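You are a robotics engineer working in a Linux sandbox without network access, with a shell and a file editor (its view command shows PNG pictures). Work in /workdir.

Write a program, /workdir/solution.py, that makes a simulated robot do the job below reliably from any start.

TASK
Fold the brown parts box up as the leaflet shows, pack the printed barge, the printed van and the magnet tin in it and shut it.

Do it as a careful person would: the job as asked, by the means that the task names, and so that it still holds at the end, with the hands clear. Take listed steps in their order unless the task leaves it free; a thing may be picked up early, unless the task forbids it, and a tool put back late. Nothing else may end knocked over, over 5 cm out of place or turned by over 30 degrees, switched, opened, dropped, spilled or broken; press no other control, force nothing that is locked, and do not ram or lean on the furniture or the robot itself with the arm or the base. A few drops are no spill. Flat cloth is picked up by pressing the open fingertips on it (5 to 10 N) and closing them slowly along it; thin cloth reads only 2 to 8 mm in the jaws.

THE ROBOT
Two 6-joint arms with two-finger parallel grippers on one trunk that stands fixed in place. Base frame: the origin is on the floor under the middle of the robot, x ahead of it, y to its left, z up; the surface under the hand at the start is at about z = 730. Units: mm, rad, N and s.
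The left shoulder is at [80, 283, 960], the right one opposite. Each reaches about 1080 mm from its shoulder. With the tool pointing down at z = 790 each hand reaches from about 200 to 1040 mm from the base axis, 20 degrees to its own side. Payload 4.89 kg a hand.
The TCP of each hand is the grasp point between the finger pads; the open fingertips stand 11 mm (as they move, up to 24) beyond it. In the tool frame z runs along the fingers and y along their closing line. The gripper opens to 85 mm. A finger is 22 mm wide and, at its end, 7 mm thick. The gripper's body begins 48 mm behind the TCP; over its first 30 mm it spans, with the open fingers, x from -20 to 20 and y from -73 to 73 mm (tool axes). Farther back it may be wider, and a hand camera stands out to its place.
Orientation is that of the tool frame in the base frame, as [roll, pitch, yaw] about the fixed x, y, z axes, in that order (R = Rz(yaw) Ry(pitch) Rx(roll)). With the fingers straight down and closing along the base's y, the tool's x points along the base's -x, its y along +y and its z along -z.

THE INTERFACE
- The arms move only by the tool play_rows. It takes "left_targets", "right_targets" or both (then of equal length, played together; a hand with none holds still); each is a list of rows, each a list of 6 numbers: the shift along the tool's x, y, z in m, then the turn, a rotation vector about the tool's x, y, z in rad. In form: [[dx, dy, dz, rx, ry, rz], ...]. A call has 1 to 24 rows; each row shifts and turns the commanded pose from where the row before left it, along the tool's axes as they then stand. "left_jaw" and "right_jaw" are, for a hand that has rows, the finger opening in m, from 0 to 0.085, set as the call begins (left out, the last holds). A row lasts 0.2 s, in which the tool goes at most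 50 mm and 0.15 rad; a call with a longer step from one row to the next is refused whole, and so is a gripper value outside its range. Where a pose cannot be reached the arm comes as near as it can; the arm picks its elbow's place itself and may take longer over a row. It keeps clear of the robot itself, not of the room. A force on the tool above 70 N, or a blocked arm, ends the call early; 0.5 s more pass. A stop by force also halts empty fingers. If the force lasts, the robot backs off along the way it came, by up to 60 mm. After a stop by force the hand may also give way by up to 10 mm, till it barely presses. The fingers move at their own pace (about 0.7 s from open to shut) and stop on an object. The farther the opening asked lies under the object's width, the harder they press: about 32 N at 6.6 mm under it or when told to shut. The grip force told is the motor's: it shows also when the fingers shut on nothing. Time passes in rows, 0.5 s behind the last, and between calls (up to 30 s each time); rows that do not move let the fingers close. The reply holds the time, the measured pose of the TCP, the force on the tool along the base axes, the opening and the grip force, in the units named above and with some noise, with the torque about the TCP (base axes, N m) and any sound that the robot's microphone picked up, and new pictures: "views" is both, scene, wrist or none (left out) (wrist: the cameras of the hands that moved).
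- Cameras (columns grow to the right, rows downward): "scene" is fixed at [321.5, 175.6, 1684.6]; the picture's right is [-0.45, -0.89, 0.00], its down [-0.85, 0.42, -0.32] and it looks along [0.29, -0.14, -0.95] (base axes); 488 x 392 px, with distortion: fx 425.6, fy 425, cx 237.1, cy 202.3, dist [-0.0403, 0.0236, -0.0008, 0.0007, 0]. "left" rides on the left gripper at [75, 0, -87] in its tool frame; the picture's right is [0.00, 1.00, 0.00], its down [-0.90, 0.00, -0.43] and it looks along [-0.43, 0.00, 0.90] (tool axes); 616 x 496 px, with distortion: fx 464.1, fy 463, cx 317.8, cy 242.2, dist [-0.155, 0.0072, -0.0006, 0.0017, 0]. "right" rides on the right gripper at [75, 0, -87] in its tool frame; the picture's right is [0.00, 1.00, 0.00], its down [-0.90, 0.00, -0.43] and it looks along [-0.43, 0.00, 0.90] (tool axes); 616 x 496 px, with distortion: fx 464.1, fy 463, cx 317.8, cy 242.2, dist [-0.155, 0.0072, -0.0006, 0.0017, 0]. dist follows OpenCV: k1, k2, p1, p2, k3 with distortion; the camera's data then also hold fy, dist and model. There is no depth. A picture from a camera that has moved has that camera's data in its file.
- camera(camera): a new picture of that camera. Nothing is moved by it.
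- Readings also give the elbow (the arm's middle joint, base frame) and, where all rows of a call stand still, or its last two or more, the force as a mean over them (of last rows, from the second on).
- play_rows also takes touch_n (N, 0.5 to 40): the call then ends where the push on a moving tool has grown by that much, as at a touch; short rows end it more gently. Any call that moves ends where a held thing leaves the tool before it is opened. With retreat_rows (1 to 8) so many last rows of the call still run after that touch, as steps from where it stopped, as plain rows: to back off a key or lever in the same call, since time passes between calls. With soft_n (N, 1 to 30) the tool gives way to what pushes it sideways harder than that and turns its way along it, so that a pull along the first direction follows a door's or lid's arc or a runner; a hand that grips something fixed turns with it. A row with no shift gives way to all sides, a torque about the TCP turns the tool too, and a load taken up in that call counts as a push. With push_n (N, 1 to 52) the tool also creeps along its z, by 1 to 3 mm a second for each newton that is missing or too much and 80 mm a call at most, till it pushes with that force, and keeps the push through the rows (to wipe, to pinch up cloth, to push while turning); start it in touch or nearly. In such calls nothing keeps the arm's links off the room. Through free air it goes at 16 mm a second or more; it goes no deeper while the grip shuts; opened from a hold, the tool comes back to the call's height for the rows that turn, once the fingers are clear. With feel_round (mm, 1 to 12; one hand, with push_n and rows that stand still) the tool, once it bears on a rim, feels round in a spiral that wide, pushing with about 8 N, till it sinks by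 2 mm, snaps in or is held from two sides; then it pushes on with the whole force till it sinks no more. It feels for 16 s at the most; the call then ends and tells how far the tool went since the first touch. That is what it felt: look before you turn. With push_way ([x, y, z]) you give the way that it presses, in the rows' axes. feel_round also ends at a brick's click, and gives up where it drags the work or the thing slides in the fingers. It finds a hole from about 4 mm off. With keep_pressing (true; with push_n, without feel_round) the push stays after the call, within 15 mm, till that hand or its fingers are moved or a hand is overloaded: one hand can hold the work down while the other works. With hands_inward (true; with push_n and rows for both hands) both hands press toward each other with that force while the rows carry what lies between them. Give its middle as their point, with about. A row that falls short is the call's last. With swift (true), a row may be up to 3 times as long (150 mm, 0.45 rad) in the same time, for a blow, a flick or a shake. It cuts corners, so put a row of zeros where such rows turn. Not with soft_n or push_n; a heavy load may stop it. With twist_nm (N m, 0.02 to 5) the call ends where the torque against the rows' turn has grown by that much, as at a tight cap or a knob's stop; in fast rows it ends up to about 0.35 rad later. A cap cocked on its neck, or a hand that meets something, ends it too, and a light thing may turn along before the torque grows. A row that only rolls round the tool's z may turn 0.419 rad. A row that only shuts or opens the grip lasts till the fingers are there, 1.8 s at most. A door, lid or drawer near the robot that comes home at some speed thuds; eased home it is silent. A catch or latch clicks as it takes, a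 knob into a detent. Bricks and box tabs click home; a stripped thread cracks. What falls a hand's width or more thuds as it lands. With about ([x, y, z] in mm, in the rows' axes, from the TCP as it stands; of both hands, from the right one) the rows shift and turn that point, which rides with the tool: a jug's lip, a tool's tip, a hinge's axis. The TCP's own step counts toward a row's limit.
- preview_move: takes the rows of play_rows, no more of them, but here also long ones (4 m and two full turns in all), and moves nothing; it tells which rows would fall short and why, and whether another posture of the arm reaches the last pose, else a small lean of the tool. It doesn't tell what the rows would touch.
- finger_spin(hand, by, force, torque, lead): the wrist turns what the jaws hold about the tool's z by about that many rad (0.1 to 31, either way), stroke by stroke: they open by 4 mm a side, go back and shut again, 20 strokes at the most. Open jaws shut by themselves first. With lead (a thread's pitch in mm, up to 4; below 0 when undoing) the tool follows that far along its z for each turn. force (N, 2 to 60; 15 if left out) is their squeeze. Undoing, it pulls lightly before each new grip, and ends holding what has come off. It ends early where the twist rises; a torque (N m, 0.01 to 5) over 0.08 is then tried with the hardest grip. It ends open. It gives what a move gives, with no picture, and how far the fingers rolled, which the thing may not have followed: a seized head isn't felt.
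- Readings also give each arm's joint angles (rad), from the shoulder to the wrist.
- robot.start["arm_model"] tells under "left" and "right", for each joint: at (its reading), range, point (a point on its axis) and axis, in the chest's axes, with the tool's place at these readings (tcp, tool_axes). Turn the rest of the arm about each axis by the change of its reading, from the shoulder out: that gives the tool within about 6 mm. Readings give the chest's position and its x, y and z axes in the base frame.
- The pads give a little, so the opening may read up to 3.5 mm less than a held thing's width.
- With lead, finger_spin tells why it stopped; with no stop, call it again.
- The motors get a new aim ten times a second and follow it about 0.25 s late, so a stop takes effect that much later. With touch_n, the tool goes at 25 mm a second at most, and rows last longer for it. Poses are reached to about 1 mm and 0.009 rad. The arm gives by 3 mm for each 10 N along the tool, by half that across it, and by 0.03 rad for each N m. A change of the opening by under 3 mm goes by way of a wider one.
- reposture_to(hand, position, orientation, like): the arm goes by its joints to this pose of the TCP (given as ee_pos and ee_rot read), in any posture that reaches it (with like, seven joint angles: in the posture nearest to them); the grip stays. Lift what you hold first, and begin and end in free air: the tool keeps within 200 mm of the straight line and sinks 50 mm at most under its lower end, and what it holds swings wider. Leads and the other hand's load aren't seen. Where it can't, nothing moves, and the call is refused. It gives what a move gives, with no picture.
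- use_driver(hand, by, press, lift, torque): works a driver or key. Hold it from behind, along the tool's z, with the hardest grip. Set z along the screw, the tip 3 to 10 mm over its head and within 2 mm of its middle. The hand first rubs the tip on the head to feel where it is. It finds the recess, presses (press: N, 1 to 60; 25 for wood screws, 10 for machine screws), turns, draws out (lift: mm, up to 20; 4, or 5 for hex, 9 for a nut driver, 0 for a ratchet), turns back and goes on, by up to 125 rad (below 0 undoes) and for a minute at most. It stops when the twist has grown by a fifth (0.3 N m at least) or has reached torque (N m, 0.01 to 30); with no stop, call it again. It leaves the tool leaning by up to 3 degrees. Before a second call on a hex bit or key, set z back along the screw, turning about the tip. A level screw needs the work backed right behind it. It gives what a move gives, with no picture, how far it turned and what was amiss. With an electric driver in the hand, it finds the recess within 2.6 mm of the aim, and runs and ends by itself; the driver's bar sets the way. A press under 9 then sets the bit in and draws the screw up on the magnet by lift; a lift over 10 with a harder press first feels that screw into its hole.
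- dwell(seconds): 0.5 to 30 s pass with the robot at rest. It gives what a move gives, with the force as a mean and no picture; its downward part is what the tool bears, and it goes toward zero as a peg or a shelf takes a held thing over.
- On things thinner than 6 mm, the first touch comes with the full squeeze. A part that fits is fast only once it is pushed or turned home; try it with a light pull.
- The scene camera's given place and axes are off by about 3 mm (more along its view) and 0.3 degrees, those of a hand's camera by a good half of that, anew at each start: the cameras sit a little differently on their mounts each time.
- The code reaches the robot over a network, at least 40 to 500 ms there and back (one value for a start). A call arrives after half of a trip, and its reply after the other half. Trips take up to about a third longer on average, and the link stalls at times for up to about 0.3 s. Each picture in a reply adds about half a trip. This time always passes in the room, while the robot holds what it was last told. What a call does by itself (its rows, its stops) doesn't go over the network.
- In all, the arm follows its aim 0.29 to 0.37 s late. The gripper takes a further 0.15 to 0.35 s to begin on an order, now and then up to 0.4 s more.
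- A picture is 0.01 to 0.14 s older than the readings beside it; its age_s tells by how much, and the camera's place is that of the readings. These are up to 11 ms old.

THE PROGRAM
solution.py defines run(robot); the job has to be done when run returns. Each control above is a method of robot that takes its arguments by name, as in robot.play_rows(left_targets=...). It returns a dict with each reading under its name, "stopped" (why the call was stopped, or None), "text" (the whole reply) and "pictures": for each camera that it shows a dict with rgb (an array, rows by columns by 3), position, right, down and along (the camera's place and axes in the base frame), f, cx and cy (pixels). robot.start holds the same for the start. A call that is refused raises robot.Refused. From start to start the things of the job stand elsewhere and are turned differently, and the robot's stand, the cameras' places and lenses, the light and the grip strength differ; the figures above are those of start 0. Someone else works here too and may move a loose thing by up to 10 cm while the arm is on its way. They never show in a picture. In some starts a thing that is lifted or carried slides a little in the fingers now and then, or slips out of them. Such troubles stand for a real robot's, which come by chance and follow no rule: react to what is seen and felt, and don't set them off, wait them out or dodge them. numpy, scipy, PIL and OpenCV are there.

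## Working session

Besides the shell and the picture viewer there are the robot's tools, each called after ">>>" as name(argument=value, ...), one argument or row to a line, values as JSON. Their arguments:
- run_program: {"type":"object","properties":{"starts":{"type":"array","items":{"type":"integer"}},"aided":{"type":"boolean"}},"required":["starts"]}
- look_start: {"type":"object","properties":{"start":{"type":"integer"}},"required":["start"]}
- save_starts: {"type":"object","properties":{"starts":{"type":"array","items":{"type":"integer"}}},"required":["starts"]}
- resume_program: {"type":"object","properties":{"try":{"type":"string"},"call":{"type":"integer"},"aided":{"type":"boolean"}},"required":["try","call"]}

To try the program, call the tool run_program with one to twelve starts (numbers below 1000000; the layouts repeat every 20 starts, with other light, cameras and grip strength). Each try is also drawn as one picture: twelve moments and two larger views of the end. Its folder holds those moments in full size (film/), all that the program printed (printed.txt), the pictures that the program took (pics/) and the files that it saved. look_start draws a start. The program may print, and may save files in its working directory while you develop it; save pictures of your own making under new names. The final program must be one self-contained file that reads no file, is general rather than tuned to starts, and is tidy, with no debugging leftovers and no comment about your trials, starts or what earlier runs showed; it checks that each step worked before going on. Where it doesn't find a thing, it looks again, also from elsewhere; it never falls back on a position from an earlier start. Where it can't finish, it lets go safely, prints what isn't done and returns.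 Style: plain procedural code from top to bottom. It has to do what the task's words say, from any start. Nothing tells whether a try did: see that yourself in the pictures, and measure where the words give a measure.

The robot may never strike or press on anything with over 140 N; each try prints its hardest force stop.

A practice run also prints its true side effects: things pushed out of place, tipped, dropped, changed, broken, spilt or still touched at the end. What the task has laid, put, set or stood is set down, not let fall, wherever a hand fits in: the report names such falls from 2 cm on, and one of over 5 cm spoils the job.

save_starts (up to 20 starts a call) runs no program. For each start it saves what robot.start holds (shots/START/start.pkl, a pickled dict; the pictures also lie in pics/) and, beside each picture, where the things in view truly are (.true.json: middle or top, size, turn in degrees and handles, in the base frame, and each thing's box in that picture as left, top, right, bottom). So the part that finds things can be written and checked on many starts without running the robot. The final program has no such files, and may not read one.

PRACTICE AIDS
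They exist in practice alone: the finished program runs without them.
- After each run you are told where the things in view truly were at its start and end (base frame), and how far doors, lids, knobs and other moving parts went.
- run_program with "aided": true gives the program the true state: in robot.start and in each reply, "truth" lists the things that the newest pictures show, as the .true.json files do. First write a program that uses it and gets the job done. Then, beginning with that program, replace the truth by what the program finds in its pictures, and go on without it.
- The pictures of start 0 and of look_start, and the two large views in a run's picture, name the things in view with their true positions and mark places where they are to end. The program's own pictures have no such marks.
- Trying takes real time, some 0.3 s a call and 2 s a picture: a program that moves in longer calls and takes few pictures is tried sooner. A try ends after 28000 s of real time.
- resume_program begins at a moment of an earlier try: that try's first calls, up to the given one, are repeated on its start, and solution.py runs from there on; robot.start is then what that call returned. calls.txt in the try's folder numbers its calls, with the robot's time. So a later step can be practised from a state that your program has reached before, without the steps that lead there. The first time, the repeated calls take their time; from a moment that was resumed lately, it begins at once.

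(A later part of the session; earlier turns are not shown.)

```bash
cd /workdir; wc -l src/*.py; cat src/p5*.py src/p6*.py
```

```text
   71 src/dev.py
  150 src/p1_base.py
   83 src/p2_arm.py
  180 src/p3_vision.py
  111 src/p4_map.py
  161 src/p5_paths.py
  135 src/p6_plan.py
  410 src/p7_motion.py
  625 src/p8_steps.py
   97 src/p9_run.py
 2023 total
# ------------------------------------------------------------------- tool paths in the box frame

FLOOR_EDGE = 61.5
WALL = 45.0
LID = 114.6
TAB = 36


def fingers(crease, out, point, lean=0.0, corner=-1):
    """Shut fingers, narrow side to the box, with the tip's inner (-1) or outer (+1) corner at a
    point given as (outward, upward) from a crease."""
    axes = tool_axes(out, lean)
    where = level(crease, CARD / 2) + level(out) * point[0] + UP * point[1]
    return pose(where - axes @ (10 * corner, 0, 23), axes)


def at_front(point, lean, corner=-1):
    return fingers((0, -FLOOR_EDGE), FRONT, point, lean, corner)


def at_back(point, lean, corner=-1):
    return fingers((0, FLOOR_EDGE), BACK, point, lean, corner)


def behind(angle, distance):
    """Where the tip's corner is when it bears on the outer face of a panel raised to this angle."""
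    return distance * heading(angle) - 2.5 * heading(angle + 90)


def on_lid(wall, lid, distance):
    return WALL * heading(wall) + behind(wall + lid, distance)


def sweep_path(crease, out, length, top, lean=20, depth=11):
    """Get under a panel that stands off the table, and fold it over to `top`."""
    path = []
    for angle in np.linspace(15, top, int((top - 15) / 7) + 2):
        tilt = max(0, min(np.interp(angle, [25, 60], [lean - 10, lean]), 174 - angle))
        if angle < 90 - tilt:
            point = (length * heading(angle) - 1.5 * heading(angle + 90)
                     - depth * heading(90 - tilt) + heading(-tilt))
        else:
            point = behind(angle, length - depth)
        lowest = 20 * np.sin(np.radians(tilt)) + 3.5
        if angle < 57 and point[1] < lowest:
            point = point + (lowest - point[1]) * np.array([np.tan(np.radians(tilt)), 1])
        path.append(fingers(crease, out, point, tilt))
    return np.array([shifted(path[0], level(out) * 8)] + path)


def ear_path(side, end):
    """Swing an ear of a raised side inward, far enough that it springs back to square."""
    crease = np.array([side * 84.5, end * 58.5, 16])
    tip = np.array([(a * x, b * y, 0) for x, y in ((11, 6.5), (7, 12)) for a in (1, -1) for b in (1, -1)])
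    path = []
    for angle in np.linspace(-60, 162, 25):
        axes = tool_axes((side, 0), np.interp(angle, [90, 150], [10, -2]))
        cos, sin = heading(angle)
        along, normal = np.array([-side * sin, end * cos, 0]), np.array([-side * cos, -end * sin, 0])
        where = crease + 38 * along - normal * (1.5 + (tip @ axes.T @ normal).max())
        path.append(pose(where - 24 * axes[:, 2], axes))


def inner_wall_path():
    """Carry the front wall up by its inner wall, then roll that over the ears and down inside."""
    carry = (((98, 11), 10), ((90, 11), 10), ((84, 22), 10), ((75, 36), 10), ((58, 54), 10), ((38, 69), 10),
             ((17, 76), 8), ((-7, 73), 4), ((-27, 62), 0), ((-35, 54), 0))
    roll = ((-17, 47), (-17, 40), (-20, 34), (-23, 27), (-24, 18), (-25, 11))
    return np.array([at_front(point, lean) for point, lean in carry] + [at_front(point, 0, 1) for point in roll])


def at_inner_wall(point):
    return at_front(point, -7, 1)


def astride_tab(way, point=(1.5, 6), lean=0, width=10):
    """Jaws across the front wall at a tab, the outer fingertip at a point (outward, upward) from its crease."""
    tilt = Rotation.from_euler('x', lean, degrees=True).as_matrix()
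    tip = np.array([TAB * way, -FLOOR_EDGE - point[0], CARD / 2 + point[1]])
    return pose(tip + tilt @ (0, width / 2, tip_depth(width)), tilt @ tool_axes((way, 0)))


def holding(tip, out, lean=30):
    axes = tool_axes(out, lean)
    return pose(np.array(tip, float) - 24 * axes[:, 2], axes)


def approach(hold):
    return raised(backed(hold, 50), 15)


def wall_top_holds(way):
    """Ways to press on the top of the front wall, leaning away from the hand that holds its inner wall."""
    return np.array([fingers((-68 * way, -56.5), heading(90 + 90 * way + turn), (0, 61), lean, 1)
                     for turn in (0, 25, -25, 45, -45) for lean in (40, 50)])


def holds_at(point, away):
    """Ways to pin the flat card at a point, leaning more or less away from the other hand."""
    return np.array([holding(level(point, CARD + 11), heading(bearing(away) + turn))
                     for turn in (0, 30, -30, 60, -60)])


GATHER_FRONT = (((1, 20), 45, 65), ((1, 21), 43, 52), ((1, 22), 30, 42), ((1, 22), 15, 34), ((1, 19), 3, 27),
                ((1, 12), 0, 20), ((1.5, 6), 0, 16))
WALL_HOLD = holding((0, -52.5, 62), FRONT, 45)
RAISE_BACK_WALL = np.array(
    [*sweep_path((0, FLOOR_EDGE + WALL), BACK, LID, 66, lean=38, depth=14)]
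    + [at_back(on_lid(*place), lean) for place, lean in (
        ((0, 70, 50), 38), ((0, 72, 20), 40), ((5, 65, 20), 40), ((20, 52, 24), 38), ((40, 45, 30), 34),
        ((60, 42, 36), 30), ((80, 42, 43), 30), ((92, 44, 50), 30))])
LEAVE_BACK_WALL = np.array([at_back(on_lid(*place), 30) for place in ((70, 35, 40), (45, 25, 35), (30, 20, 30))])
BRING_LID = np.array(
    [at_back(on_lid(*place), 30) for place in (
        (35, 30, 25), (45, 35, 25), (55, 42, 25), (65, 48, 25), (75, 52, 25), (86, 54, 27), (89, 56, 40),
        (89, 57, 62))])
TUCK_FLAP = np.array([at_front((-FLOOR_EDGE - y, z - CARD / 2), 6)
                      for y, z in ((-85, 84), (-72, 82), (-66, 75), (-58, 64), (-49, 53))])
LEAVE_FLAP = np.array([at_front((18, 58), 6), at_front((38, 88), 30)])
LOWER_LID = np.array([at_back(on_lid(89, lid, 42), 30, 1) for lid in (63, 69, 75, 81)])
PRESS_LID = np.array([at_back(on_lid(89, lid, distance), 30, 1) for lid, distance in ((87, 44), (92, 50))])


def step(out, holds, footing, *ways):
    """What the planner needs to know of a step: the way out, the holder's choices, the points where
    the worker needs the table, and for each way to do it the worker's paths."""
    return SimpleNamespace(out=out, holds=holds, footing=footing,
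                           ways=[np.concatenate([[*path[::3], path[-1]] for path in paths]) for paths in ways])


def side_step(side):
    crease, out = (81.5 * side, 0), (side, 0)
    paths = [[fingers(crease, out, (WALL + 6, 0))], sweep_path(crease, out, WALL, 160),
             ear_path(side, -1), ear_path(side, 1), [raised(ear_path(side, end)[0], 55) for end in (-1, 1)]]
    return step(out, holds_at((-18 * side, 0), (-side, 0)), [(145 * side, 0)], paths)


def wing_step(side):
    crease, out = (77 * side, 176), (side, 0)
    paths = [[fingers(crease, out, (43.5, 0))], sweep_path(crease, out, 37.5, 170, depth=9)]
    return step(out, holds_at((-14 * side, 162), (-side, 0)), [(133 * side, 176)], paths)


STEPS = {
    'right side': side_step(1),
    'left side': side_step(-1),
    'front': step(FRONT, holds_at((0, 44), BACK), [(0, -171)], *[
        [[at_front((100, 0), 0)], inner_wall_path(), [at_inner_wall((-19, 11))], [astride_tab(way)]]
        for way in (1, -1)]),
    'half-raised front': step(FRONT, holds_at((0, 44), BACK), [], *[
        [[backed(astride_tab(way, (46, 20), 45, 80), 50)], [astride_tab(way, *place) for place in GATHER_FRONT]]
        for way in (1, -1)]),
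    'right wing': wing_step(1),
    'left wing': wing_step(-1),
    'flap': step(BACK, holds_at((0, 145), FRONT), [(0, 275)], [[at_back((202, 0), 0)], [at_back((176, 34), 0)]]),
    'lid': step(BACK, WALL_HOLD[None], [(0, 275)],
                [[at_back((205, 5), 0)], [backed(RAISE_BACK_WALL[0], 30)], RAISE_BACK_WALL, BRING_LID, PRESS_LID]),
}


# ------------------------------------------------------------------------------------ planning

def face_points(corners, spacing):
    """Points spread over a flat convex face."""
    rim = np.concatenate([np.linspace(a, b, int(np.linalg.norm(b - a) / spacing) + 2)
                          for a, b in zip(corners, np.roll(corners, 1, 0))])
    middle = corners.mean(0)
    rings = int(np.linalg.norm(corners - middle, axis=1).max() / spacing) + 2
    return np.linspace(rim, middle[None], rings).reshape(-1, 3)


def box_points(folds, spacing=14):
    return np.concatenate([face_points(faces[1], spacing) for faces in box_faces(folds).values()])


def item_points(name, place):
    length, width, height = ITEMS[name][0]
    corners = np.array([(1, 1, 2), (1, -1, 2), (-1, -1, 2), (-1, 1, 2)]) * (length, width, height) / 2
    return carried(table_frame(place), face_points(corners, 10))


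def wall_top_room(hand, way, frame):
    """The room that each of the holds on the front wall leaves while the other hand holds the inner wall."""
    holds = wall_top_holds(way)
    workers = [arm_spheres(OTHER[hand], (frame @ other)[None])
               for other in (at_inner_wall((-9, 2)), raised(astride_tab(way), 35))]
    return np.min([clearance(hand, frame @ poses, 0, [state.scenery], worker)
                   for poses in (raised(holds, -14), approach(holds)) for worker in workers], axis=0)


def cast(name, place):
    """The best worker, hold and way for a step with the box at this place, and the room they leave."""
    task, frame = STEPS[name], table_frame(place)
    options = []
    for worker in HANDS:
        holder = OTHER[worker]
        holding_room = np.minimum(*(clearance(holder, frame @ poses, 0, [state.scenery])
                                    for poses in (task.holds, approach(task.holds))))
        for way, poses in zip((1, -1), task.ways):
            working_room = clearance(worker, frame @ poses, 0, [state.scenery]).min()
            if 'front' in name and working_room > -20:
                working_room = min(working_room, wall_top_room(holder, way, frame).max())
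            for index, hold in enumerate(frame @ task.holds):
                room = min(working_room, holding_room[index])
                if room > -20:
                    room = min(room, clearance(worker, frame @ poses, other=arm_spheres(holder, hold[None])).min())
                options.append((min(room, 25) - 0.5 * index, room, worker, index, way))
    _, room, worker, index, way = max(options)
    return SimpleNamespace(room=room, worker=worker, holder=OTHER[worker], hold=task.holds[index], way=way)


def slide_path(place):
    """The places that the box passes on its way to this one, turning about the blank's middle."""
    ends = np.array([state.box, place])
    ends[:, :2] += [49 * heading(end[2] + 90) for end in ends]
    path = np.linspace(*ends, 9)
    path[:, :2] -= [49 * heading(between[2] + 90) for between in path]
    return path


def slide_holds(place):
    """Where the hands press to slide the box there: one hand will do unless it has to turn."""
    frames = np.array([table_frame(between) for between in slide_path(place)])
    near_holds = [holding((0, -15, CARD + 2), heading(angle), 12) for angle in (-90, -45, -135, 0, 180)]
    far_holds = [holding((0, y, CARD + 2), heading(angle), 12)
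                 for y, angle in product((190, 135, 92), (90, 45, 135, 0, 180))]
    for hand in sorted(HANDS, key=lambda hand: -HANDS[hand] * state.box[1]):
        for hold in near_holds:
            if clearance(hand, frames @ hold, 0, [state.scenery]).min() < 3:
                continue
            if place[2] == state.box[2]:
                return {hand: hold}
            for second in far_holds:
                borne = on_map(state.room, (frames @ second)[:, :3, 3]).min() > 10
                if borne and all(
                        clearance(OTHER[hand], frame @ second, 0, [state.scenery],
                                  arm_spheres(hand, (frame @ hold)[None]))[0] > 3 for frame in frames[::2]):
                    return {hand: hold, OTHER[hand]: second}
    return None


def keep_out(names, place):
    """Where no item may lie while the box is brought to this place and these steps are done there."""
    low = []
    for name in names:
        centres, radii, _ = arm_spheres('left', np.concatenate(STEPS[name].ways))
        low.append(centres[centres[..., 2] - radii < 24])
    points = [carried(table_frame(place), np.concatenate(low))]
    if np.any(place != state.box):
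        card = box_points(state.folds)
        points += [carried(table_frame(between), card) for between in slide_path(place)]
    return cKDTree(np.concatenate(points)[:, :2])


def in_the_way(zone, name, place, margin=20):
    return zone.query(item_points(name, place)[:, :2])[0].min() < margin


def best_place(names):
    """The place, as near as may be, where the table and the arms allow these steps."""
    outline = np.concatenate([faces[0] for faces in box_faces(state.folds).values()])
    footing = np.array([level(point) for name in names for point in STEPS[name].footing]
                       + [(x, y, 0) for x in (-75, 75) for y in (-55, 55)])
    shifts = np.mgrid[-300:301:15, -300:301:15].reshape(2, -1).T
    travel = np.linalg.norm(shifts, axis=1)
    options = []
    for turn in (0, 20, -20, 40, -40, 60, -60, 80, -80):
        frame = table_frame(state.box + (0, 0, turn))
        room = on_map(state.room, shifts[:, None] + carried(frame, footing)[:, :2]).min(1)
        gap = on_map(state.gap, shifts[:, None] + carried(frame, outline)[:, :2]).min(1)
        cost = (0.2 * travel + 20 * ((travel > 0) | (turn != 0)) + 25 * (turn != 0) + 0.5 * abs(turn)
                + 4 * np.maximum(12 - room, 0) + 4 * np.maximum(12 - gap, 0))
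        options += [(cost[i], *shifts[i], turn) for i in np.flatnonzero((room > 0) & (gap > 0))]
    least, best = np.inf, None
    for cost, *change in sorted(options)[:1500]:
        if cost >= least:
            break
        place = state.box + change
        gaps = [on_map(state.gap, carried(table_frame(between), outline)).min() for between in slide_path(place)]
        cost += np.inf if min(gaps) < min(gaps[0], 5) else 0
        cost += np.inf if 'lid' in names and not state.packed and packing_reach(place) < 10 else 0
        for name in names[::-1]:
            if cost < least:
                room = cast(name, place).room
                cost += np.inf if room < 0 else 6 * max(7 - room, 0)
        if cost < least:
            zone = keep_out(names, place)
            cost += 30 * sum(in_the_way(zone, *item) for item in state.items.items())
        if cost < least and (not any(change) or slide_holds(place)):
            least, best = cost, place
    if best is None:
        raise Trouble('there is no room on the table to go on')
    return best
```

```bash
cd /workdir; cat src/p7*.py
```

```text
# -------------------------------------------------------------------------------------- motion

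def apart(first, second):
    """The shift and the turn (a rotation vector in the first pose's axes) between two poses."""
    return second[:3, 3] - first[:3, 3], Rotation.from_matrix(first[:3, :3].T @ second[:3, :3]).as_rotvec()


def split_rows(paths, stride):
    """Cut the hands' paths into rows of equal number, with the pose that each row ends at."""
    rows, reached = {hand: [] for hand in paths}, {hand: [state.aim[hand]] for hand in paths}
    for targets in zip(*paths.values()):
        gaps = {hand: apart(reached[hand][-1], target) for hand, target in zip(paths, targets)}
        count = 1 + int(max(max(np.linalg.norm(shift) / stride, np.linalg.norm(turn) / 0.13)
                            for shift, turn in gaps.values()) - 1e-6)
        for hand, (shift, turn) in gaps.items():
            for _ in range(count):
                position, axes = reached[hand][-1][:3, 3], reached[hand][-1][:3, :3]
                rows[hand].append(np.r_[axes.T @ shift / count / 1000, turn / count].tolist())
                axes = axes @ Rotation.from_rotvec(turn / count).as_matrix()
                reached[hand].append(pose(position + shift / count, axes))
    return rows, reached


def take_note(reply):
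    """Keep a reply's readings, and count the clicks that were heard."""
    state.reading = reply
    state.clicks += sum(line.count('click') for line in reply['text'].splitlines() if 'heard' in line)


def play(paths, stride=40, jaw=None, **options):
    """Move the hands through their poses, `stride` mm a row; true if an asked-for touch ended it."""
    rows, reached = split_rows(paths, stride)
    count = len(next(iter(rows.values())))
    for first in range(0, count, 24):
        arguments = {hand + '_targets': rows[hand][first:first + 24] for hand in paths}
        if jaw is not None:
            arguments.update({hand + '_jaw': jaw / 1000 for hand in paths})
        try:
            take_note(state.robot.play_rows(**arguments, **options))
        except state.robot.Refused as refusal:
            raise Trouble(str(refusal))
        stopped = state.reading['stopped']
        for hand in paths:
            state.aim[hand] = measured(hand) if stopped else reached[hand][min(first + 24, count)]
        if stopped and 'left the tool' in stopped:
            if state.load:
                raise Trouble(f'the {state.load} slipped out of the fingers')
            return play({hand: path[-1:] for hand, path in paths.items()}, stride, jaw, **options)
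        if stopped and 'touch_n' not in options:
            raise Trouble(stopped)
        if stopped:
            return True
    return False


def move(hand, poses, stride=40, rest=0, **options):
    """Move one hand through poses and keep it at the last for `rest` rows."""
    poses = list(np.reshape(poses, (-1, 4, 4)))
    return play({hand: poses + poses[-1:] * rest}, stride, **options)


def nudge(hand, offset, stride=40, **options):
    return move(hand, shifted(state.aim[hand], offset), stride, **options)


def retreat(hand, poses, stride=15, **options):
    """A move that ends in free air, where the arm's small offset and the force's zero are taken anew."""
    move(hand, poses, stride, rest=3, **options)
    state.aim[hand], state.zero[hand] = measured(hand), np.array(state.reading[hand + '_force'])


def glide(hand, poses, stride=40, **options):
    """A move through free air that has to arrive."""
    retreat(hand, poses, stride, **options)
    if np.linalg.norm(apart(state.aim[hand], np.reshape(poses, (-1, 4, 4))[-1])[0]) > 20:
        raise Trouble(f'the {hand} arm fell short')


def wait(seconds):
    take_note(state.robot.dwell(seconds=seconds))


def box_way(direction):
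    """A direction of the box frame in the base frame."""
    return table_frame(state.box)[:3, :3] @ direction


def force(hand, direction):
    """The force on a hand along a direction of the box frame."""
    return (state.reading[hand + '_force'] - state.zero[hand]) @ box_way(direction)


def opening(hand):
    return state.reading[hand + '_opening']


def placed(poses):
    """Poses of the box frame in the base frame."""
    return table_frame(state.box) @ poses


def blend(hand, start, end):
    """Poses from one to the other, with the wrist spinning the way that keeps it inside its range."""
    spins = arm_joints(hand, np.array([start, end])).spin
    tilt = np.degrees(np.linalg.norm(end[:3, 2] - start[:3, 2]))
    count = 2 + int(max(np.linalg.norm(end[:3, 3] - start[:3, 3]) / 35, (abs(spins[1] - spins[0]) + tilt) / 6))
    poses = np.linspace(start, end, count)
    along = poses[:, :3, 2] = unit(poses[:, :3, 2])
    link = arm_joints(hand, poses).link
    cos, sin = heading(np.linspace(*spins, count))[:, :, None]
    poses[:, :3, 0] = -link * cos - np.cross(along, link) * sin
    poses[:, :3, 1] = np.cross(along, poses[:, :3, 0])
    return poses[1:]


def things(without=None):
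    """Point clouds of all that a hand must keep clear of."""
    points = [item_points(name, place) for name, place in state.items.items() if name != without]
    if state.box is not None:
        points.append(carried(table_frame(state.box), box_points(state.folds)))
    return [state.scenery] + ([cKDTree(np.concatenate(points))] if points else [])


def routes(hand, start, end):
    """Waypoints worth trying between two poses, the plainest first."""
    def above(point, height):
        return raised(point, max(0, state.table + height - point[2, 3]))

    yield [start, end]
    if state.load:
        for angle in (-90, -45, -135, 0, 180):
            via = pose(level(state.box[:2] + 170 * heading(state.box[2] + angle), start[2, 3]), end[:3, :3])
            if on_map(state.room, via[:3, 3]) > 10:
                yield [start, via, end]
    for height in (130, 220, 310):
        yield [start, above(start, height), above(end, height), end]
    yield [start, backed(start, 60), backed(end, 80), end]
    for height, (x, y) in product((220, 310), ((0, 130), (-130, 130), (-130, 0), (-130, 260), (0, 260), (130, 130))):
        aside = (x, y * HANDS[hand], 0)
        first, last = above(start, height), above(end, height)
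        yield [start, first, shifted(first, aside), shifted(last, aside), last, end]
        yield [start, shifted(first, aside), shifted(last, aside), backed(end, 80), end]


def best_route(hand, target, jaw=None):
    """Poses that take a hand to a target, and by how much they keep clear of all things."""
    start, obstacles, other = state.aim[hand], things(state.load), spheres_now(OTHER[hand])
    width = np.clip(max(opening(hand), jaw or 0), 0, 85)
    options = []
    for route in routes(hand, start, target):
        legs = [blend(hand, a, b) for a, b in zip(route, route[1:]) if not np.allclose(a, b)]
        path = np.concatenate([start[None], *legs, target[None]])
        room = clearance(hand, path, width, obstacles, other)
        steps = np.arange(len(path))
        wanted = np.minimum(room[0] + steps, room[-1] + steps[::-1]) - 2
        margin = (room - np.minimum(wanted, 25 if state.load else 12)).min()
        options.append(SimpleNamespace(path=path[1:], margin=margin))
        if margin >= 0:
            break
    return max(options, key=lambda option: option.margin)


def travel(hand, target, jaw=None):
    """Take a hand to a pose through free air."""
    route = best_route(hand, target, jaw)
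    if route.margin < -12:
        raise Trouble(f'the {hand} hand has no free way')
    glide(hand, route.path, jaw=jaw)


def park(hand):
    """Take a hand out of the way, to its own side."""
    for x, y in ((310, 480), (230, 660), (110, 780)):
        spot = np.array([x, y * HANDS[hand]])
        if state.box is None or np.linalg.norm(spot - state.box[:2]) > 430:
            break
    target = pose(level(spot, state.table + 320), tool_axes((60, 420 * HANDS[hand]) - spot))
    if np.linalg.norm(apart(state.aim[hand], target)[0]) > 20:
        travel(hand, target)


def park_both():
    for hand in HANDS:
        park(hand)


def withdraw(hand, height=70):
    """Lift a hand straight off the work."""
    retreat(hand, raised(state.aim[hand], height))


def pin(hand, hold, push=25):
    """Press the box down with shut fingers, from a pose just over it, and keep pressing."""
    travel(hand, approach(hold), jaw=0)
    if move(hand, hold, 10, touch_n=5):
        raise Trouble('the box is not where it was seen')
    state.pinning = hand
    move(hand, state.aim[hand], rest=2, push_n=push, push_way=(-hold[2, :3]).tolist(), keep_pressing=True)
    if not 2 < hold[2, 3] - measured(hand)[2, 3] < 22:
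        raise Trouble('the box is not where it was seen')


def unpin():
    """Lift the hand that pins the box.  Its aim has crept well under where it stands."""
    hand, state.pinning = state.pinning, None
    if hand:
        state.aim[hand][:3, 3] = measured(hand)[:3, 3]
        retreat(hand, raised(state.aim[hand], state.reading[hand + '_force'][2] / 2 + 12), 40)


# ------------------------------------------------------------------------------------- looking

def take_picture(name):
    picture = dict(state.robot.camera(camera=name)['pictures'][name], name=name)
    picture['position'] = picture['position'] + state.mounts[name] @ camera_axes(picture)
    picture['arms'] = []
    for hand in HANDS:
        centres, radii, _ = spheres_now(hand)
        in_view = FINGER_SPHERES if hand == name and opening(hand) > 60 else slice(None)
        picture['arms'] += zip(centres[0, in_view], radii[in_view] + 3)
    return picture


def look_from(hand, poses, jaw=0):
    """Take a hand's picture from the first of these poses that it can take."""
    room = clearance(hand, np.array(poses), jaw, things(), spheres_now(OTHER[hand]))
    if room.max() < 0:
        raise Trouble(f'the {hand} hand cannot look there')
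    travel(hand, poses[np.argmax(np.minimum(room, 10))], jaw)
    return take_picture(hand)


def overhead(hand, spot, height):
    """Poses with the camera looking straight down on a spot or short of it, the handiest first."""
    found = []
    for short in (0, 70, 140):
        above = level(spot[:2] + short * unit((60, 420 * HANDS[hand]) - spot[:2]), state.table + height)
        poses = np.array([pose(above - axes @ (75, 0, -87), axes)
                          for axes in (tool_axes(heading(angle), -25) for angle in range(0, 360, 30))])
        found += list(poses[np.argsort(abs(arm_joints(hand, poses).spin))])
    return found


def look_down(hand, spot, height):
    park(OTHER[hand])
    return look_from(hand, overhead(hand, np.array(spot, float), height), 85)


def nearer_hand(spot):
    return 'left' if spot[1] > 0 else 'right'


def box_point(point):
    return carried(table_frame(state.box), level(point))


def move_box(place):
    """Note a new place of the box, and with it of all that is packed."""
    for name in state.packed:
        shift = table_frame(place) @ np.linalg.inv(table_frame(state.box))
        x, y, _ = carried(shift, level(state.items[name]))
        state.items[name] = np.array([x, y, state.items[name][2] + place[2] - state.box[2]])
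    state.box = place


def see_box(picture, loose=()):
    """Find the box in a picture, near where it was or else anywhere; true if it was found."""
    loose = loose or state.unsure
    sure, fair = (0.55, 0.45) if picture['name'] == 'scene' else (0.8, 0.6)
    fits = [] if state.box is None else [fit_box(picture, state.box, state.folds, loose)]
    if not fits or fits[0].agreement < sure:
        middle, half = (MAP_MIDDLE, 550) if state.box is None else (state.box, 200)
        fits += [fit_box(picture, place, state.folds, loose) for place in search_box(picture, middle, half)
                 if not state.folds or abs(wrapped(place[2] - state.box[2])) < 90]
    best = max(fits, key=lambda fit: fit.agreement)
    if best.agreement < fair:
        return False
    move_box(best.place)
    state.folds, state.colours[picture['name']] = best.folds, best.colour
    return True


def inspect(loose=(), focus=(0, 40)):
    """Look at the box from above, with the other hand out of the way, and return the picture."""
    hand = nearer_hand(state.box)
    for hand, height in ((hand, 380), (OTHER[hand], 460)):
        picture = look_down(hand, box_point(focus), height)
        if see_box(picture, loose):
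            note_items(picture, list(state.items), state.box, 330, 0.6)
            return picture
    raise Trouble('the box is not to be seen')


def confirm(creases, focus=(0, 40), slack=15):
    """See that these creases have stayed as they were folded."""
    folded = {name: state.folds[name] for name in creases}
    inspect(creases, focus)
    for name, angle in folded.items():
        if state.folds[name] < angle - slack:
            raise Trouble(f'the {name} did not stay folded')
    state.folds.update(folded)


def lid_is_down():
    """Look at the box aslant, from where a lid that stood ajar would show against the bare table."""
    hand = nearer_hand(state.box)
    park(OTHER[hand])
    views = []
    for angle in sorted((0, 180, 30, 150, 60, 120, 90),
                        key=lambda angle: -min(on_map(state.room, box_point((0, -50) - 150 * heading(angle))), 45)):
        axes = tool_axes(heading(angle), 20)
        views.append(pose(level(230 * heading(angle), 260) - axes @ (75, 0, -87), axes))
    picture = look_from(hand, placed(np.array(views)), 85)
    if not see_box(picture):
        return False
    view = top_view(picture, state.box, 270, 1.0)
    shut, ajar = (silhouette(view, state.box, {**state.folds, 'lid': angle}) for angle in (90, 80))
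    return card_evidence(view, state.colours[hand])[ajar & ~grown(shut, 4)].mean() < 0


def set_camera_right(picture, shift):
    """Correct a camera's place by this shift, in this picture and in all later ones."""
    state.mounts[picture['name']] = state.mounts[picture['name']] + camera_axes(picture) @ shift
    picture['position'] = picture['position'] + shift


def true_to_size(picture):
    """Correct a camera's place along its view, so that the flat blank shows at its true size."""
    shifts = np.arange(-14, 15, 2)[:, None] * camera_axes(picture)[2]
    fits = np.array([fit_box(dict(picture, position=picture['position'] + shift), state.box, {}).agreement
                     for shift in shifts])
    if fits.max() > 0.7:
        set_camera_right(picture, np.average(shifts, 0, np.maximum(fits - fits.max() + 0.1, 0)))
    return picture


def calibrate():
    """Set the hands' cameras right by views of the blank from opposite sides; return the views."""
    hand = nearer_hand(state.box)
    for _ in range(3):
        pictures = [true_to_size(look_down(hand, box_point((0, 49)), 460))]
        across = state.aim[hand][:3, 0]
        poses = sorted(overhead(hand, box_point((0, 49)), 460), key=lambda view: round(view[:3, 0] @ across))
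        pictures.append(true_to_size(look_from(hand, poses, 85)))
        pictures.append(true_to_size(look_down(OTHER[hand], box_point((0, 49)), 460)))
        places = [state.box[:2] for picture in pictures if see_box(picture)]
        if len(places) == 3 and np.ptp(places, axis=0).max() < 14:
            first, second = (camera_axes(picture)[:2, :2].T for picture in pictures[:2])
            true_place = places[0] + first @ np.linalg.lstsq(first - second, places[1] - places[0], None)[0]
            set_camera_right(pictures[1], level(true_place - places[1]))
            set_camera_right(pictures[2], level(true_place - places[2]))
            state.box[:2] = true_place
            return pictures[1:]
    raise Trouble('the views of the box do not agree')


def survey():
    """Find the blank, set the cameras right by it, and map the table."""
    for hand in HANDS:
        glide(hand, raised(state.aim[hand], max(0, state.table + 320 - state.aim[hand][2, 3])), jaw=0)
        park(hand)
    spots = [(550, 0), (500, -300), (500, 300), (350, -150), (700, -150)]
    found = see_box(take_picture('scene'))
    while spots and not found:
        spot = spots.pop(0)
        found = see_box(look_down(nearer_hand(spot), spot, 520))
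    if not found:
        raise Trouble('the box is not to be seen')
    pictures = calibrate()
    park_both()
    scene = take_picture('scene')
    place = state.box
    if see_box(scene) and np.linalg.norm(place[:2] - state.box[:2]) < 25:
        set_camera_right(scene, level(place - state.box))
        state.box = place
    for picture in [*pictures, scene]:
        if picture['name'] in state.colours:
            add_to_map(picture)
    finish_map()
    return scene


def note_items(picture, names, middle, half, scale, least=0.62):
    """Note those of these items that the picture shows, and return their names."""
    found = find_items(picture, names, middle, half, scale, least) if picture['name'] in state.colours else {}
    state.items.update(found)
    return set(found)


def locate_items(names, scene=None):
    """Find these items on the table: with the scene camera, or else with the hands' cameras."""
    if scene is None:
        park_both()
        scene = take_picture('scene')
    missing = set(names) - note_items(scene, names, state.box, 620, 0.5)
    spots = [state.box[:2] + 270 * heading(angle) for angle in range(0, 360, 45)] + [state.box[:2]]
    spots.sort(key=lambda spot: -on_map(state.room, spot))
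    for spot in [state.items[name][:2] for name in missing if name in state.items] + spots:
        if missing and on_map(distance_from(state.support), spot) < 40 * CELL:
            picture = look_down(nearer_hand(spot), spot, 460)
            add_to_map(picture)
            finish_map()
            missing -= note_items(picture, missing, spot, 400, 0.7, 0.5)
    if missing:
        raise Trouble(f'the {" and the ".join(missing)} cannot be found')
    for name in names:
        state.bare |= map_disc(state.items[name], 45)
    finish_map()
```

```bash
cd /workdir; sed -n 1,400p src/p8*.py
```

```text
# ------------------------------------------------------------------------- handling the items

def grips(name, upright):
    """Ways to hold an item, in its own frame: the pose, the width in the jaws, and how awkward it is.

    For packing only the upright grip will do.  Leaning ones reach farther, and they roll no more
    than lets the higher finger catch the item.
    """
    (length, width, _), _, _, lengthwise = ITEMS[name]
    for turn in (0, 90, 180, 270):
        across, other_way = (length, not lengthwise) if turn % 180 else (width, lengthwise)
        if across > 60 or upright and other_way:
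            continue
        most = np.degrees(7 / (across + 11))
        for lean, roll in [(0, 0)] if upright else product((0, 12, -12, 24, -24, 34, -34), (0, most, -most)):
            axes = tool_axes(heading(turn), lean) @ Rotation.from_euler('x', roll, degrees=True).as_matrix()
            height = 3 + 11 * abs(axes[2, 0]) + (across / 2 + 11) * abs(axes[2, 1])
            tip = UP * 10 + axes[:, 2] * (height - 10) / axes[2, 2]
            grip = pose(tip - axes[:, 2] * tip_depth(across), axes)
            yield grip, across, other_way + abs(lean) / 8 + 6 * abs(roll) / most


def in_box(place):
    return bool(np.all(abs(carried(np.linalg.inv(table_frame(state.box)), level(place))[:2]) < (80, 58)))


def item_frame(place):
    return raised(table_frame(place), CARD * in_box(place))


def card_points(lowest, highest=np.inf):
    """Points of the box between these heights."""
    points = box_points(state.folds, 8)
    return carried(table_frame(state.box), points[(lowest < points[:, 2]) & (points[:, 2] < highest)])


def other_items(name):
    return np.concatenate([item_points(other, place) for other, place in state.items.items() if other != name])


def standing_things(without):
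    """What a hand that grips or sets down an item must miss: all but the box's low parts."""
    return [state.scenery, cKDTree(np.r_[card_points(30), other_items(without)])]


def jaws_blocked(grip, width, points):
    """Whether any of these points lies between the jaws or under a finger."""
    x, y, z = carried(np.linalg.inv(grip), points).T
    behind_tip = tip_depth(width) - z
    reach = width / 2 + np.interp(behind_tip, [0, 6, 30, 42], [9, 13, 13, 20])
    return np.any((abs(x) < 12) & (abs(y) < reach) & (behind_tip > 0) & (behind_tip < 45))


def plan_carry(name, origin, goal, upright):
    """The best hand and grip to take an item from one place to another, and the room that they leave."""
    obstacles, solid, options = standing_things(name), np.r_[card_points(6), other_items(name)], []
    for hand, (grip, width, awkward), turn in product(HANDS, grips(name, upright), (0, 180)):
        poses = np.array([item_frame(origin) @ grip, item_frame(goal + (0, 0, turn)) @ grip])
        room = min(clearance(hand, [end, backed(end, rise)], width + spare, obstacles).min()
                   for end, rise, spare in zip(poses, (110, 70), (8 if in_box(origin) else 20, 8)))
        room = min(room, 4 * clearance(hand, poses).min()) - 30 * jaws_blocked(poses[0], width, solid)
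        spin = abs(arm_joints(hand, poses).spin).sum()
        options.append((min(room, 5) - awkward - spin / 100 + HANDS[hand] * origin[1] / 300,
                        SimpleNamespace(room=room, hand=hand, grip=grip, width=width, goal=goal + (0, 0, turn))))
    return max(options, key=lambda option: option[0])[1]


def grip_room(name, place, upright=True):
    return plan_carry(name, place, place, upright).room


def overlap(name, way, points):
    """How deeply an item would run into these points, summed over the places of its way."""
    half = np.array(ITEMS[name][0][:2]) / 2
    gaps = [(abs(carried(np.linalg.inv(table_frame(place)), points)[:, :2]) - half).max(1).min() for place in way]
    return np.maximum(2 - np.array(gaps), 0).sum()


def roomier_place(name):
    """A place near by, with more room for the jaws, to which an item can slide.  Other items may give way."""
    here, card, others, options = state.items[name], card_points(6, 30), other_items(name), []
    for distance, angle in product((12, 24, 36, 54, 84, 120), range(0, 360, 30)):
        way = np.linspace(here, here + level(distance * heading(angle)), distance // 6 + 1)
        footing = on_map(state.room, way)
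        worry = (2 * overlap(name, way, card) + overlap(name, way, others) / 3
                 + np.maximum(min(footing[0], 16) - footing, 0).sum())
        options.append((min(grip_room(name, way[-1]), 6) - distance / 12 - worry, way[-1]))
    return max(options, key=lambda option: option[0])[1]


def draw_free(name):
    """Draw an item out from where it cannot be gripped, with shut fingers that press lightly on its top."""
    here, goal, obstacles = state.items[name], roomier_place(name), standing_things(name)
    shift, options = level(goal - here), []
    for hand, turn, lean in product(HANDS, range(0, 360, 30), (0, 15, 30)):
        top = item_frame(here) @ holding(UP * ITEMS[name][0][2], heading(turn), lean)
        room = clearance(hand, [top, backed(top, 70), shifted(top, shift)], 0, obstacles).min()
        options.append((min(room, 3) - lean / 10 - abs(arm_joints(hand, top[None]).spin[0]) / 100, hand, top))
    _, hand, top = max(options, key=lambda option: option[0])
    park(OTHER[hand])
    travel(hand, backed(top, 70), jaw=0)
    if move(hand, backed(top, -8), 3, touch_n=2):
        nudge(hand, -UP, 1)
        nudge(hand, 1.3 * shift, 3)
    retreat(hand, backed(state.aim[hand], 70))
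    state.items[name] = goal
    inspect(focus=(0, 0))


def loosen(name):
    """See to it that the jaws have room round an item."""
    for _ in range(4):
        if grip_room(name, state.items[name], in_box(state.items[name])) < -12:
            draw_free(name)


def pick(name, goal):
    """Look at an item closely and grip it; return the plan for carrying it to its goal."""
    for _ in range(4):
        expected = state.items[name]
        carry = plan_carry(name, expected, goal, in_box(goal))
        if carry.room < -12:
            raise Trouble(f'the {name} cannot be gripped where it lies')
        hand, width = carry.hand, carry.width
        park(OTHER[hand])
        travel(hand, backed(item_frame(expected) @ carry.grip, 110), jaw=85)
        if not note_items(take_picture(hand), [name], expected, 170, 1.0, 0.5):
            raise Trouble(f'the {name} is not where it was seen')
        place = state.items[name]
        place[2] = expected[2] + wrapped(place[2] - expected[2], 180)
        if near(place, expected, 15, 20):
            break
    grip = item_frame(place) @ carry.grip
    glide(hand, backed(grip, 60), 20, jaw=width + (12 if in_box(place) else 22))
    if move(hand, grip, 5, touch_n=5):
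        nudge(hand, UP)
        if state.aim[hand][2, 3] > grip[2, 3] + 7:
            withdraw(hand)
            raise Trouble(f'the fingers landed on something beside the {name}')
    move(hand, state.aim[hand], rest=5, jaw=0)
    if not 10 < opening(hand) < width + 5:
        move(hand, state.aim[hand], rest=4, jaw=min(85, width + 22))
        withdraw(hand)
        raise Trouble(f'the fingers missed the {name}')
    state.load, state.carrier = name, hand
    state.packed.discard(name)
    glide(hand, raised(backed(state.aim[hand], 30), 36), 10)
    return carry


def set_down(name, carry, goal):
    """Carry the held item over to a place and lower it; let go if it touches down where it should."""
    hand, target = carry.hand, item_frame(goal) @ carry.grip
    travel(hand, raised(target, 64))
    if opening(hand) < 10:
        raise Trouble(f'the {name} slipped out of the fingers')
    touched = move(hand, raised(target, -7), 4, touch_n=2.5)
    if not touched or state.aim[hand][2, 3] > target[2, 3] + 12:
        retreat(hand, raised(target, 64), 10)
        raise Trouble(f'the {name} found no footing')
    state.load, state.items[name] = None, goal
    move(hand, state.aim[hand], rest=4, jaw=opening(hand) + 9)
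    retreat(hand, raised(state.aim[hand], 80), 10)


def shift_item(name, goal):
    """Move an item to a place; if it cannot be set down there, put it back and shun that place."""
    carry = pick(name, goal)
    try:
        set_down(name, carry, carry.goal)
    except Trouble:
        if state.load and opening(carry.hand) > 10:
            state.shunned.append(goal[:2])
            set_down(name, carry, state.items[name])
        raise


def free_spot(name, zone, to_pack=False):
    """The nearest roomy and handy place for an item outside the zone that the box needs."""
    here = state.items[name]
    spots = here[:2] + np.mgrid[-600:601:15, -600:601:15].reshape(2, -1).T
    others = cKDTree([place[:2] for other, place in state.items.items() if other != name] + state.shunned)
    card = cKDTree(carried(table_frame(state.box), box_points(state.folds))[:, :2])
    room = np.min([zone.query(spots)[0] - 25, card.query(spots)[0] - 25, others.query(spots)[0] - 45,
                   on_map(state.room, spots)], axis=0) - ITEMS[name][0][0] / 2
    cost = np.linalg.norm(spots - here[:2], axis=1) + 8 * np.maximum(30 - room, 0)
    for index in sorted(np.flatnonzero(room > 0), key=cost.__getitem__):
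        place = np.array([*spots[index], here[2]])
        if grip_room(name, place) > 4 and (not to_pack or handy(name, place)):
            return place
    raise Trouble(f'there is no room to put the {name} aside')


def slide_box(place):
    """Slide the box over the table under light pressure.  It lags, so the fingers go a little farther."""
    change = place - state.box
    beyond = place + change * min(0.6, 20 / np.linalg.norm(change * (1, 1, 2.5)))
    goal = beyond if slide_holds(beyond) else place
    holds = slide_holds(goal)
    park_both()
    for hand, hold in holds.items():
        travel(hand, raised(placed(hold), 70), jaw=0)
    for hand, hold in holds.items():
        touched = move(hand, raised(placed(hold), -10), 4, touch_n=2)
        if not touched or state.aim[hand][2, 3] > placed(hold)[2, 3] + 8:
            raise Trouble('the box is not where it was seen')
    frames = np.array([table_frame(between) for between in slide_path(goal)])
    pressed = {hand: raised(np.linalg.inv(frames[0]) @ state.aim[hand], -2.5) for hand in holds}
    play({hand: frames @ pressed[hand] for hand in holds}, 8)
    move_box(place)
    play({hand: [raised(state.aim[hand], 70)] for hand in holds}, 12)
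    inspect()


def near(place, other, distance, angle):
    return np.linalg.norm(place[:2] - other[:2]) < distance and abs(wrapped(place[2] - other[2])) < angle


def make_room(names):
    """Move items aside and slide the box, as far as these steps need it."""
    for _ in range(12):
        settled = names[0] in state.plan and near(state.box, state.plan[names[0]], 7, 3)
        place = state.box if settled else best_place(names)
        state.plan = dict.fromkeys(names, state.plan[names[0]] if settled else place)
        zone = keep_out(names, place)
        hindering = [name for name, spot in state.items.items() if not in_box(spot) and in_the_way(zone, name, spot)]
        for name in hindering:
            loosen(name)
            shift_item(name, free_spot(name, zone))
        if np.any(place != state.box):
            slide_box(place)
        elif hindering:
            inspect()
        else:
            return
    raise Trouble('the box does not stay where it is put')


# ------------------------------------------------------------------------------------- folding

def begin(name, focus, push=25):
    """Pin the box for a step, and let the working hand see exactly where it lies."""
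    roles, expected = cast(name, state.box), state.box
    if roles.room < -6:
        raise Trouble('there is no room to work')
    park(roles.worker)
    pin(roles.holder, placed(roles.hold), push)
    out = bearing(STEPS[name].out)
    views = [placed(pose(level(focus + further * heading(out), height), tool_axes(heading(out + turn))))
             for turns in ((0, 30, -30, 60, -60), (90, -90))
             for height, further, turn in product((230, 170, 120), (0, 35, 70, -35), turns)]
    for _ in range(3):
        if see_box(look_from(roles.worker, views)):
            break
        views = [view for view in views if np.linalg.norm(apart(state.aim[roles.worker], view)[0]) > 50]
    else:
        raise Trouble('the box is not to be seen')
    if not near(state.box, expected, 12, 6):
        raise Trouble('the box is not where it was seen')
    return roles


def end(roles):
    withdraw(roles.worker, 70)
    unpin()
    retreat(roles.holder, backed(state.aim[roles.holder], 70))


def push_and_lift(hand, edge, out, length, top, push):
    """From the table, press a panel's edge toward its crease and swing it up by friction."""
    outward = box_way(level(out))
    felt = 0
    for _ in range(4):
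        move(hand, edge, 2, rest=3)
        felt = force(hand, level(out))
        if felt > push - 2:
            break
        edge = shifted(edge, -outward * min(3, (push - felt) / 2.5))
    else:
        return False
    radius = length + 1 - felt / 2.5
    path = []
    for angle in (2, 4, 7, *range(10, top + 1, 5)):
        reach, rise = radius * heading(angle) - (0.5 + np.radians(angle)) * heading(angle + 90)
        path.append(shifted(edge, outward * (reach - radius) + UP * (rise + 1)))
    move(hand, path, rest=2)
    return True


def touch_down(hand):
    """Lower shut fingers to the table or to flat card, and return the height of their TCP there."""
    if not move(hand, raised(state.aim[hand], state.table + 20 - state.aim[hand][2, 3]), 1, touch_n=2):
        strike_from_map(state.aim[hand][:3, 3])
        raise Trouble('the fingers found no table')
    state.lowest = min(state.lowest, state.aim[hand][2, 3])
    return state.aim[hand][2, 3]


def touch_beside(hand, crease, out, length):
    """Set shut fingers on the table just beyond a flat panel's edge.  If they land on it, it lies farther out."""
    for _ in range(3):
        glide(hand, placed(fingers(crease, out, (length + 6, 7))), 15)
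        height = touch_down(hand)
        if height < state.lowest + CARD / 2:
            return height
        nudge(hand, UP * 7)
        move_box(state.box + box_way(level(out) * 7))
    raise Trouble('the box is not where it was seen')


def lift_edge(hand, crease, out, length, top=60, push=12):
    """Raise a flat panel by its edge, so that it stays standing off the table.

    That has worked if the edge still bears on the fingers at the top, or if they pass under it.
    """
    travel(hand, placed(fingers(crease, out, (length + 6, 67))), jaw=0)
    for attempt in range(3):
        table = touch_beside(hand, crease, out, length)
        edge = placed(fingers(crease, out, (length - 2, 0)))
        edge[2, 3] = table - 1 - 0.4 * attempt
        nudge(hand, UP * (edge[2, 3] - table))
        if push_and_lift(hand, edge, out, length, top, push + 2 * attempt):
            lifted = np.hypot(force(hand, level(out)), force(hand, UP)) > 1.8
        else:
            lifted = measured(hand)[2, 3] < table + 0.8
        nudge(hand, box_way(level(out) * 6 + UP * 6), 2)
        nudge(hand, box_way(level(out) * (length / 2 + 8)), 10)
        if lifted:
            return
    raise Trouble('the edge would not come up')


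def fold_over(hand, path, seconds):
    """Fold a panel well past square and hold it there, so that it springs back to about square."""
    path = placed(path)
    glide(hand, raised(path[0], 20))
    move(hand, path, 6, rest=3)
    wait(seconds)
    move(hand, path[:5:-1], 10)
    withdraw(hand)


def fold_side(label):
    """Fold a side up unless it stands.  On its way past square its ears meet the card and bend outward."""
    name, side = f'{label} side', SIDES[label]
    crease, out = (81.5 * side, 0), (side, 0)
    if state.folds.get(name, 0) < 70:
        roles = begin(name, (90 * side, 40))
        lift_edge(roles.worker, crease, out, WALL)
        fold_over(roles.worker, sweep_path(crease, out, WALL, 160), 8)
        state.folds.update({name: 91, f'{label} front ear': -30, f'{label} back ear': -30})
        end(roles)
        confirm([name], (0, 10))


def fold_ears(label):
    """Fold both ears of a side in; that pushes the side back, so set it upright again."""
    name, side = f'{label} side', SIDES[label]
    ears = [f'{label} front ear', f'{label} back ear']
    fold_side(label)
    roles = begin(name, (90 * side, 40))
    hand = roles.worker
    for ear, way in zip(ears, (-1, 1)):
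        path = placed(ear_path(side, way))
        travel(hand, raised(path[0], 55))
        move(hand, path, 15, rest=3)
        move(hand, path[:14:-1], 15)
        withdraw(hand, 55)
        state.folds[ear] = 89
    path = placed(sweep_path((81.5 * side, 0), (side, 0), WALL, 100)[5:])
    travel(hand, raised(path[0], 10))
    move(hand, path, 5, touch_n=6)
    move(hand, path[3], 10)
    state.folds[name] = 91
    end(roles)
    confirm([name, *ears], (0, 10))


def box_felt(hand, expected):
    """Set the box's place right lengthwise, by where the fingers that bear on its front have come to lie."""
    forward = box_way(level(FRONT))
    move_box(state.box + forward * (apart(placed(expected), measured(hand))[0] @ forward))


def roll_front(hand):
    """Fold the flat front over the ears, push its inner wall hard against them, and drag that down.

    The fingers end standing on the floor, where they keep the inner wall from springing back.
    """
    lift_edge(hand, (0, -111), FRONT, 45, top=70)
    path = placed(inner_wall_path())
    travel(hand, raised(path[0], 20))
    state.folds.update(SPRUNG_FRONT)
    move(hand, path[:-6], 7)
    move(hand, path[-6:], 4)
    reach = -19
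    while True:
        move(hand, placed(at_inner_wall((reach, 11))), 3, rest=3)
        push = force(hand, level(BACK))
        if push > 29:
```

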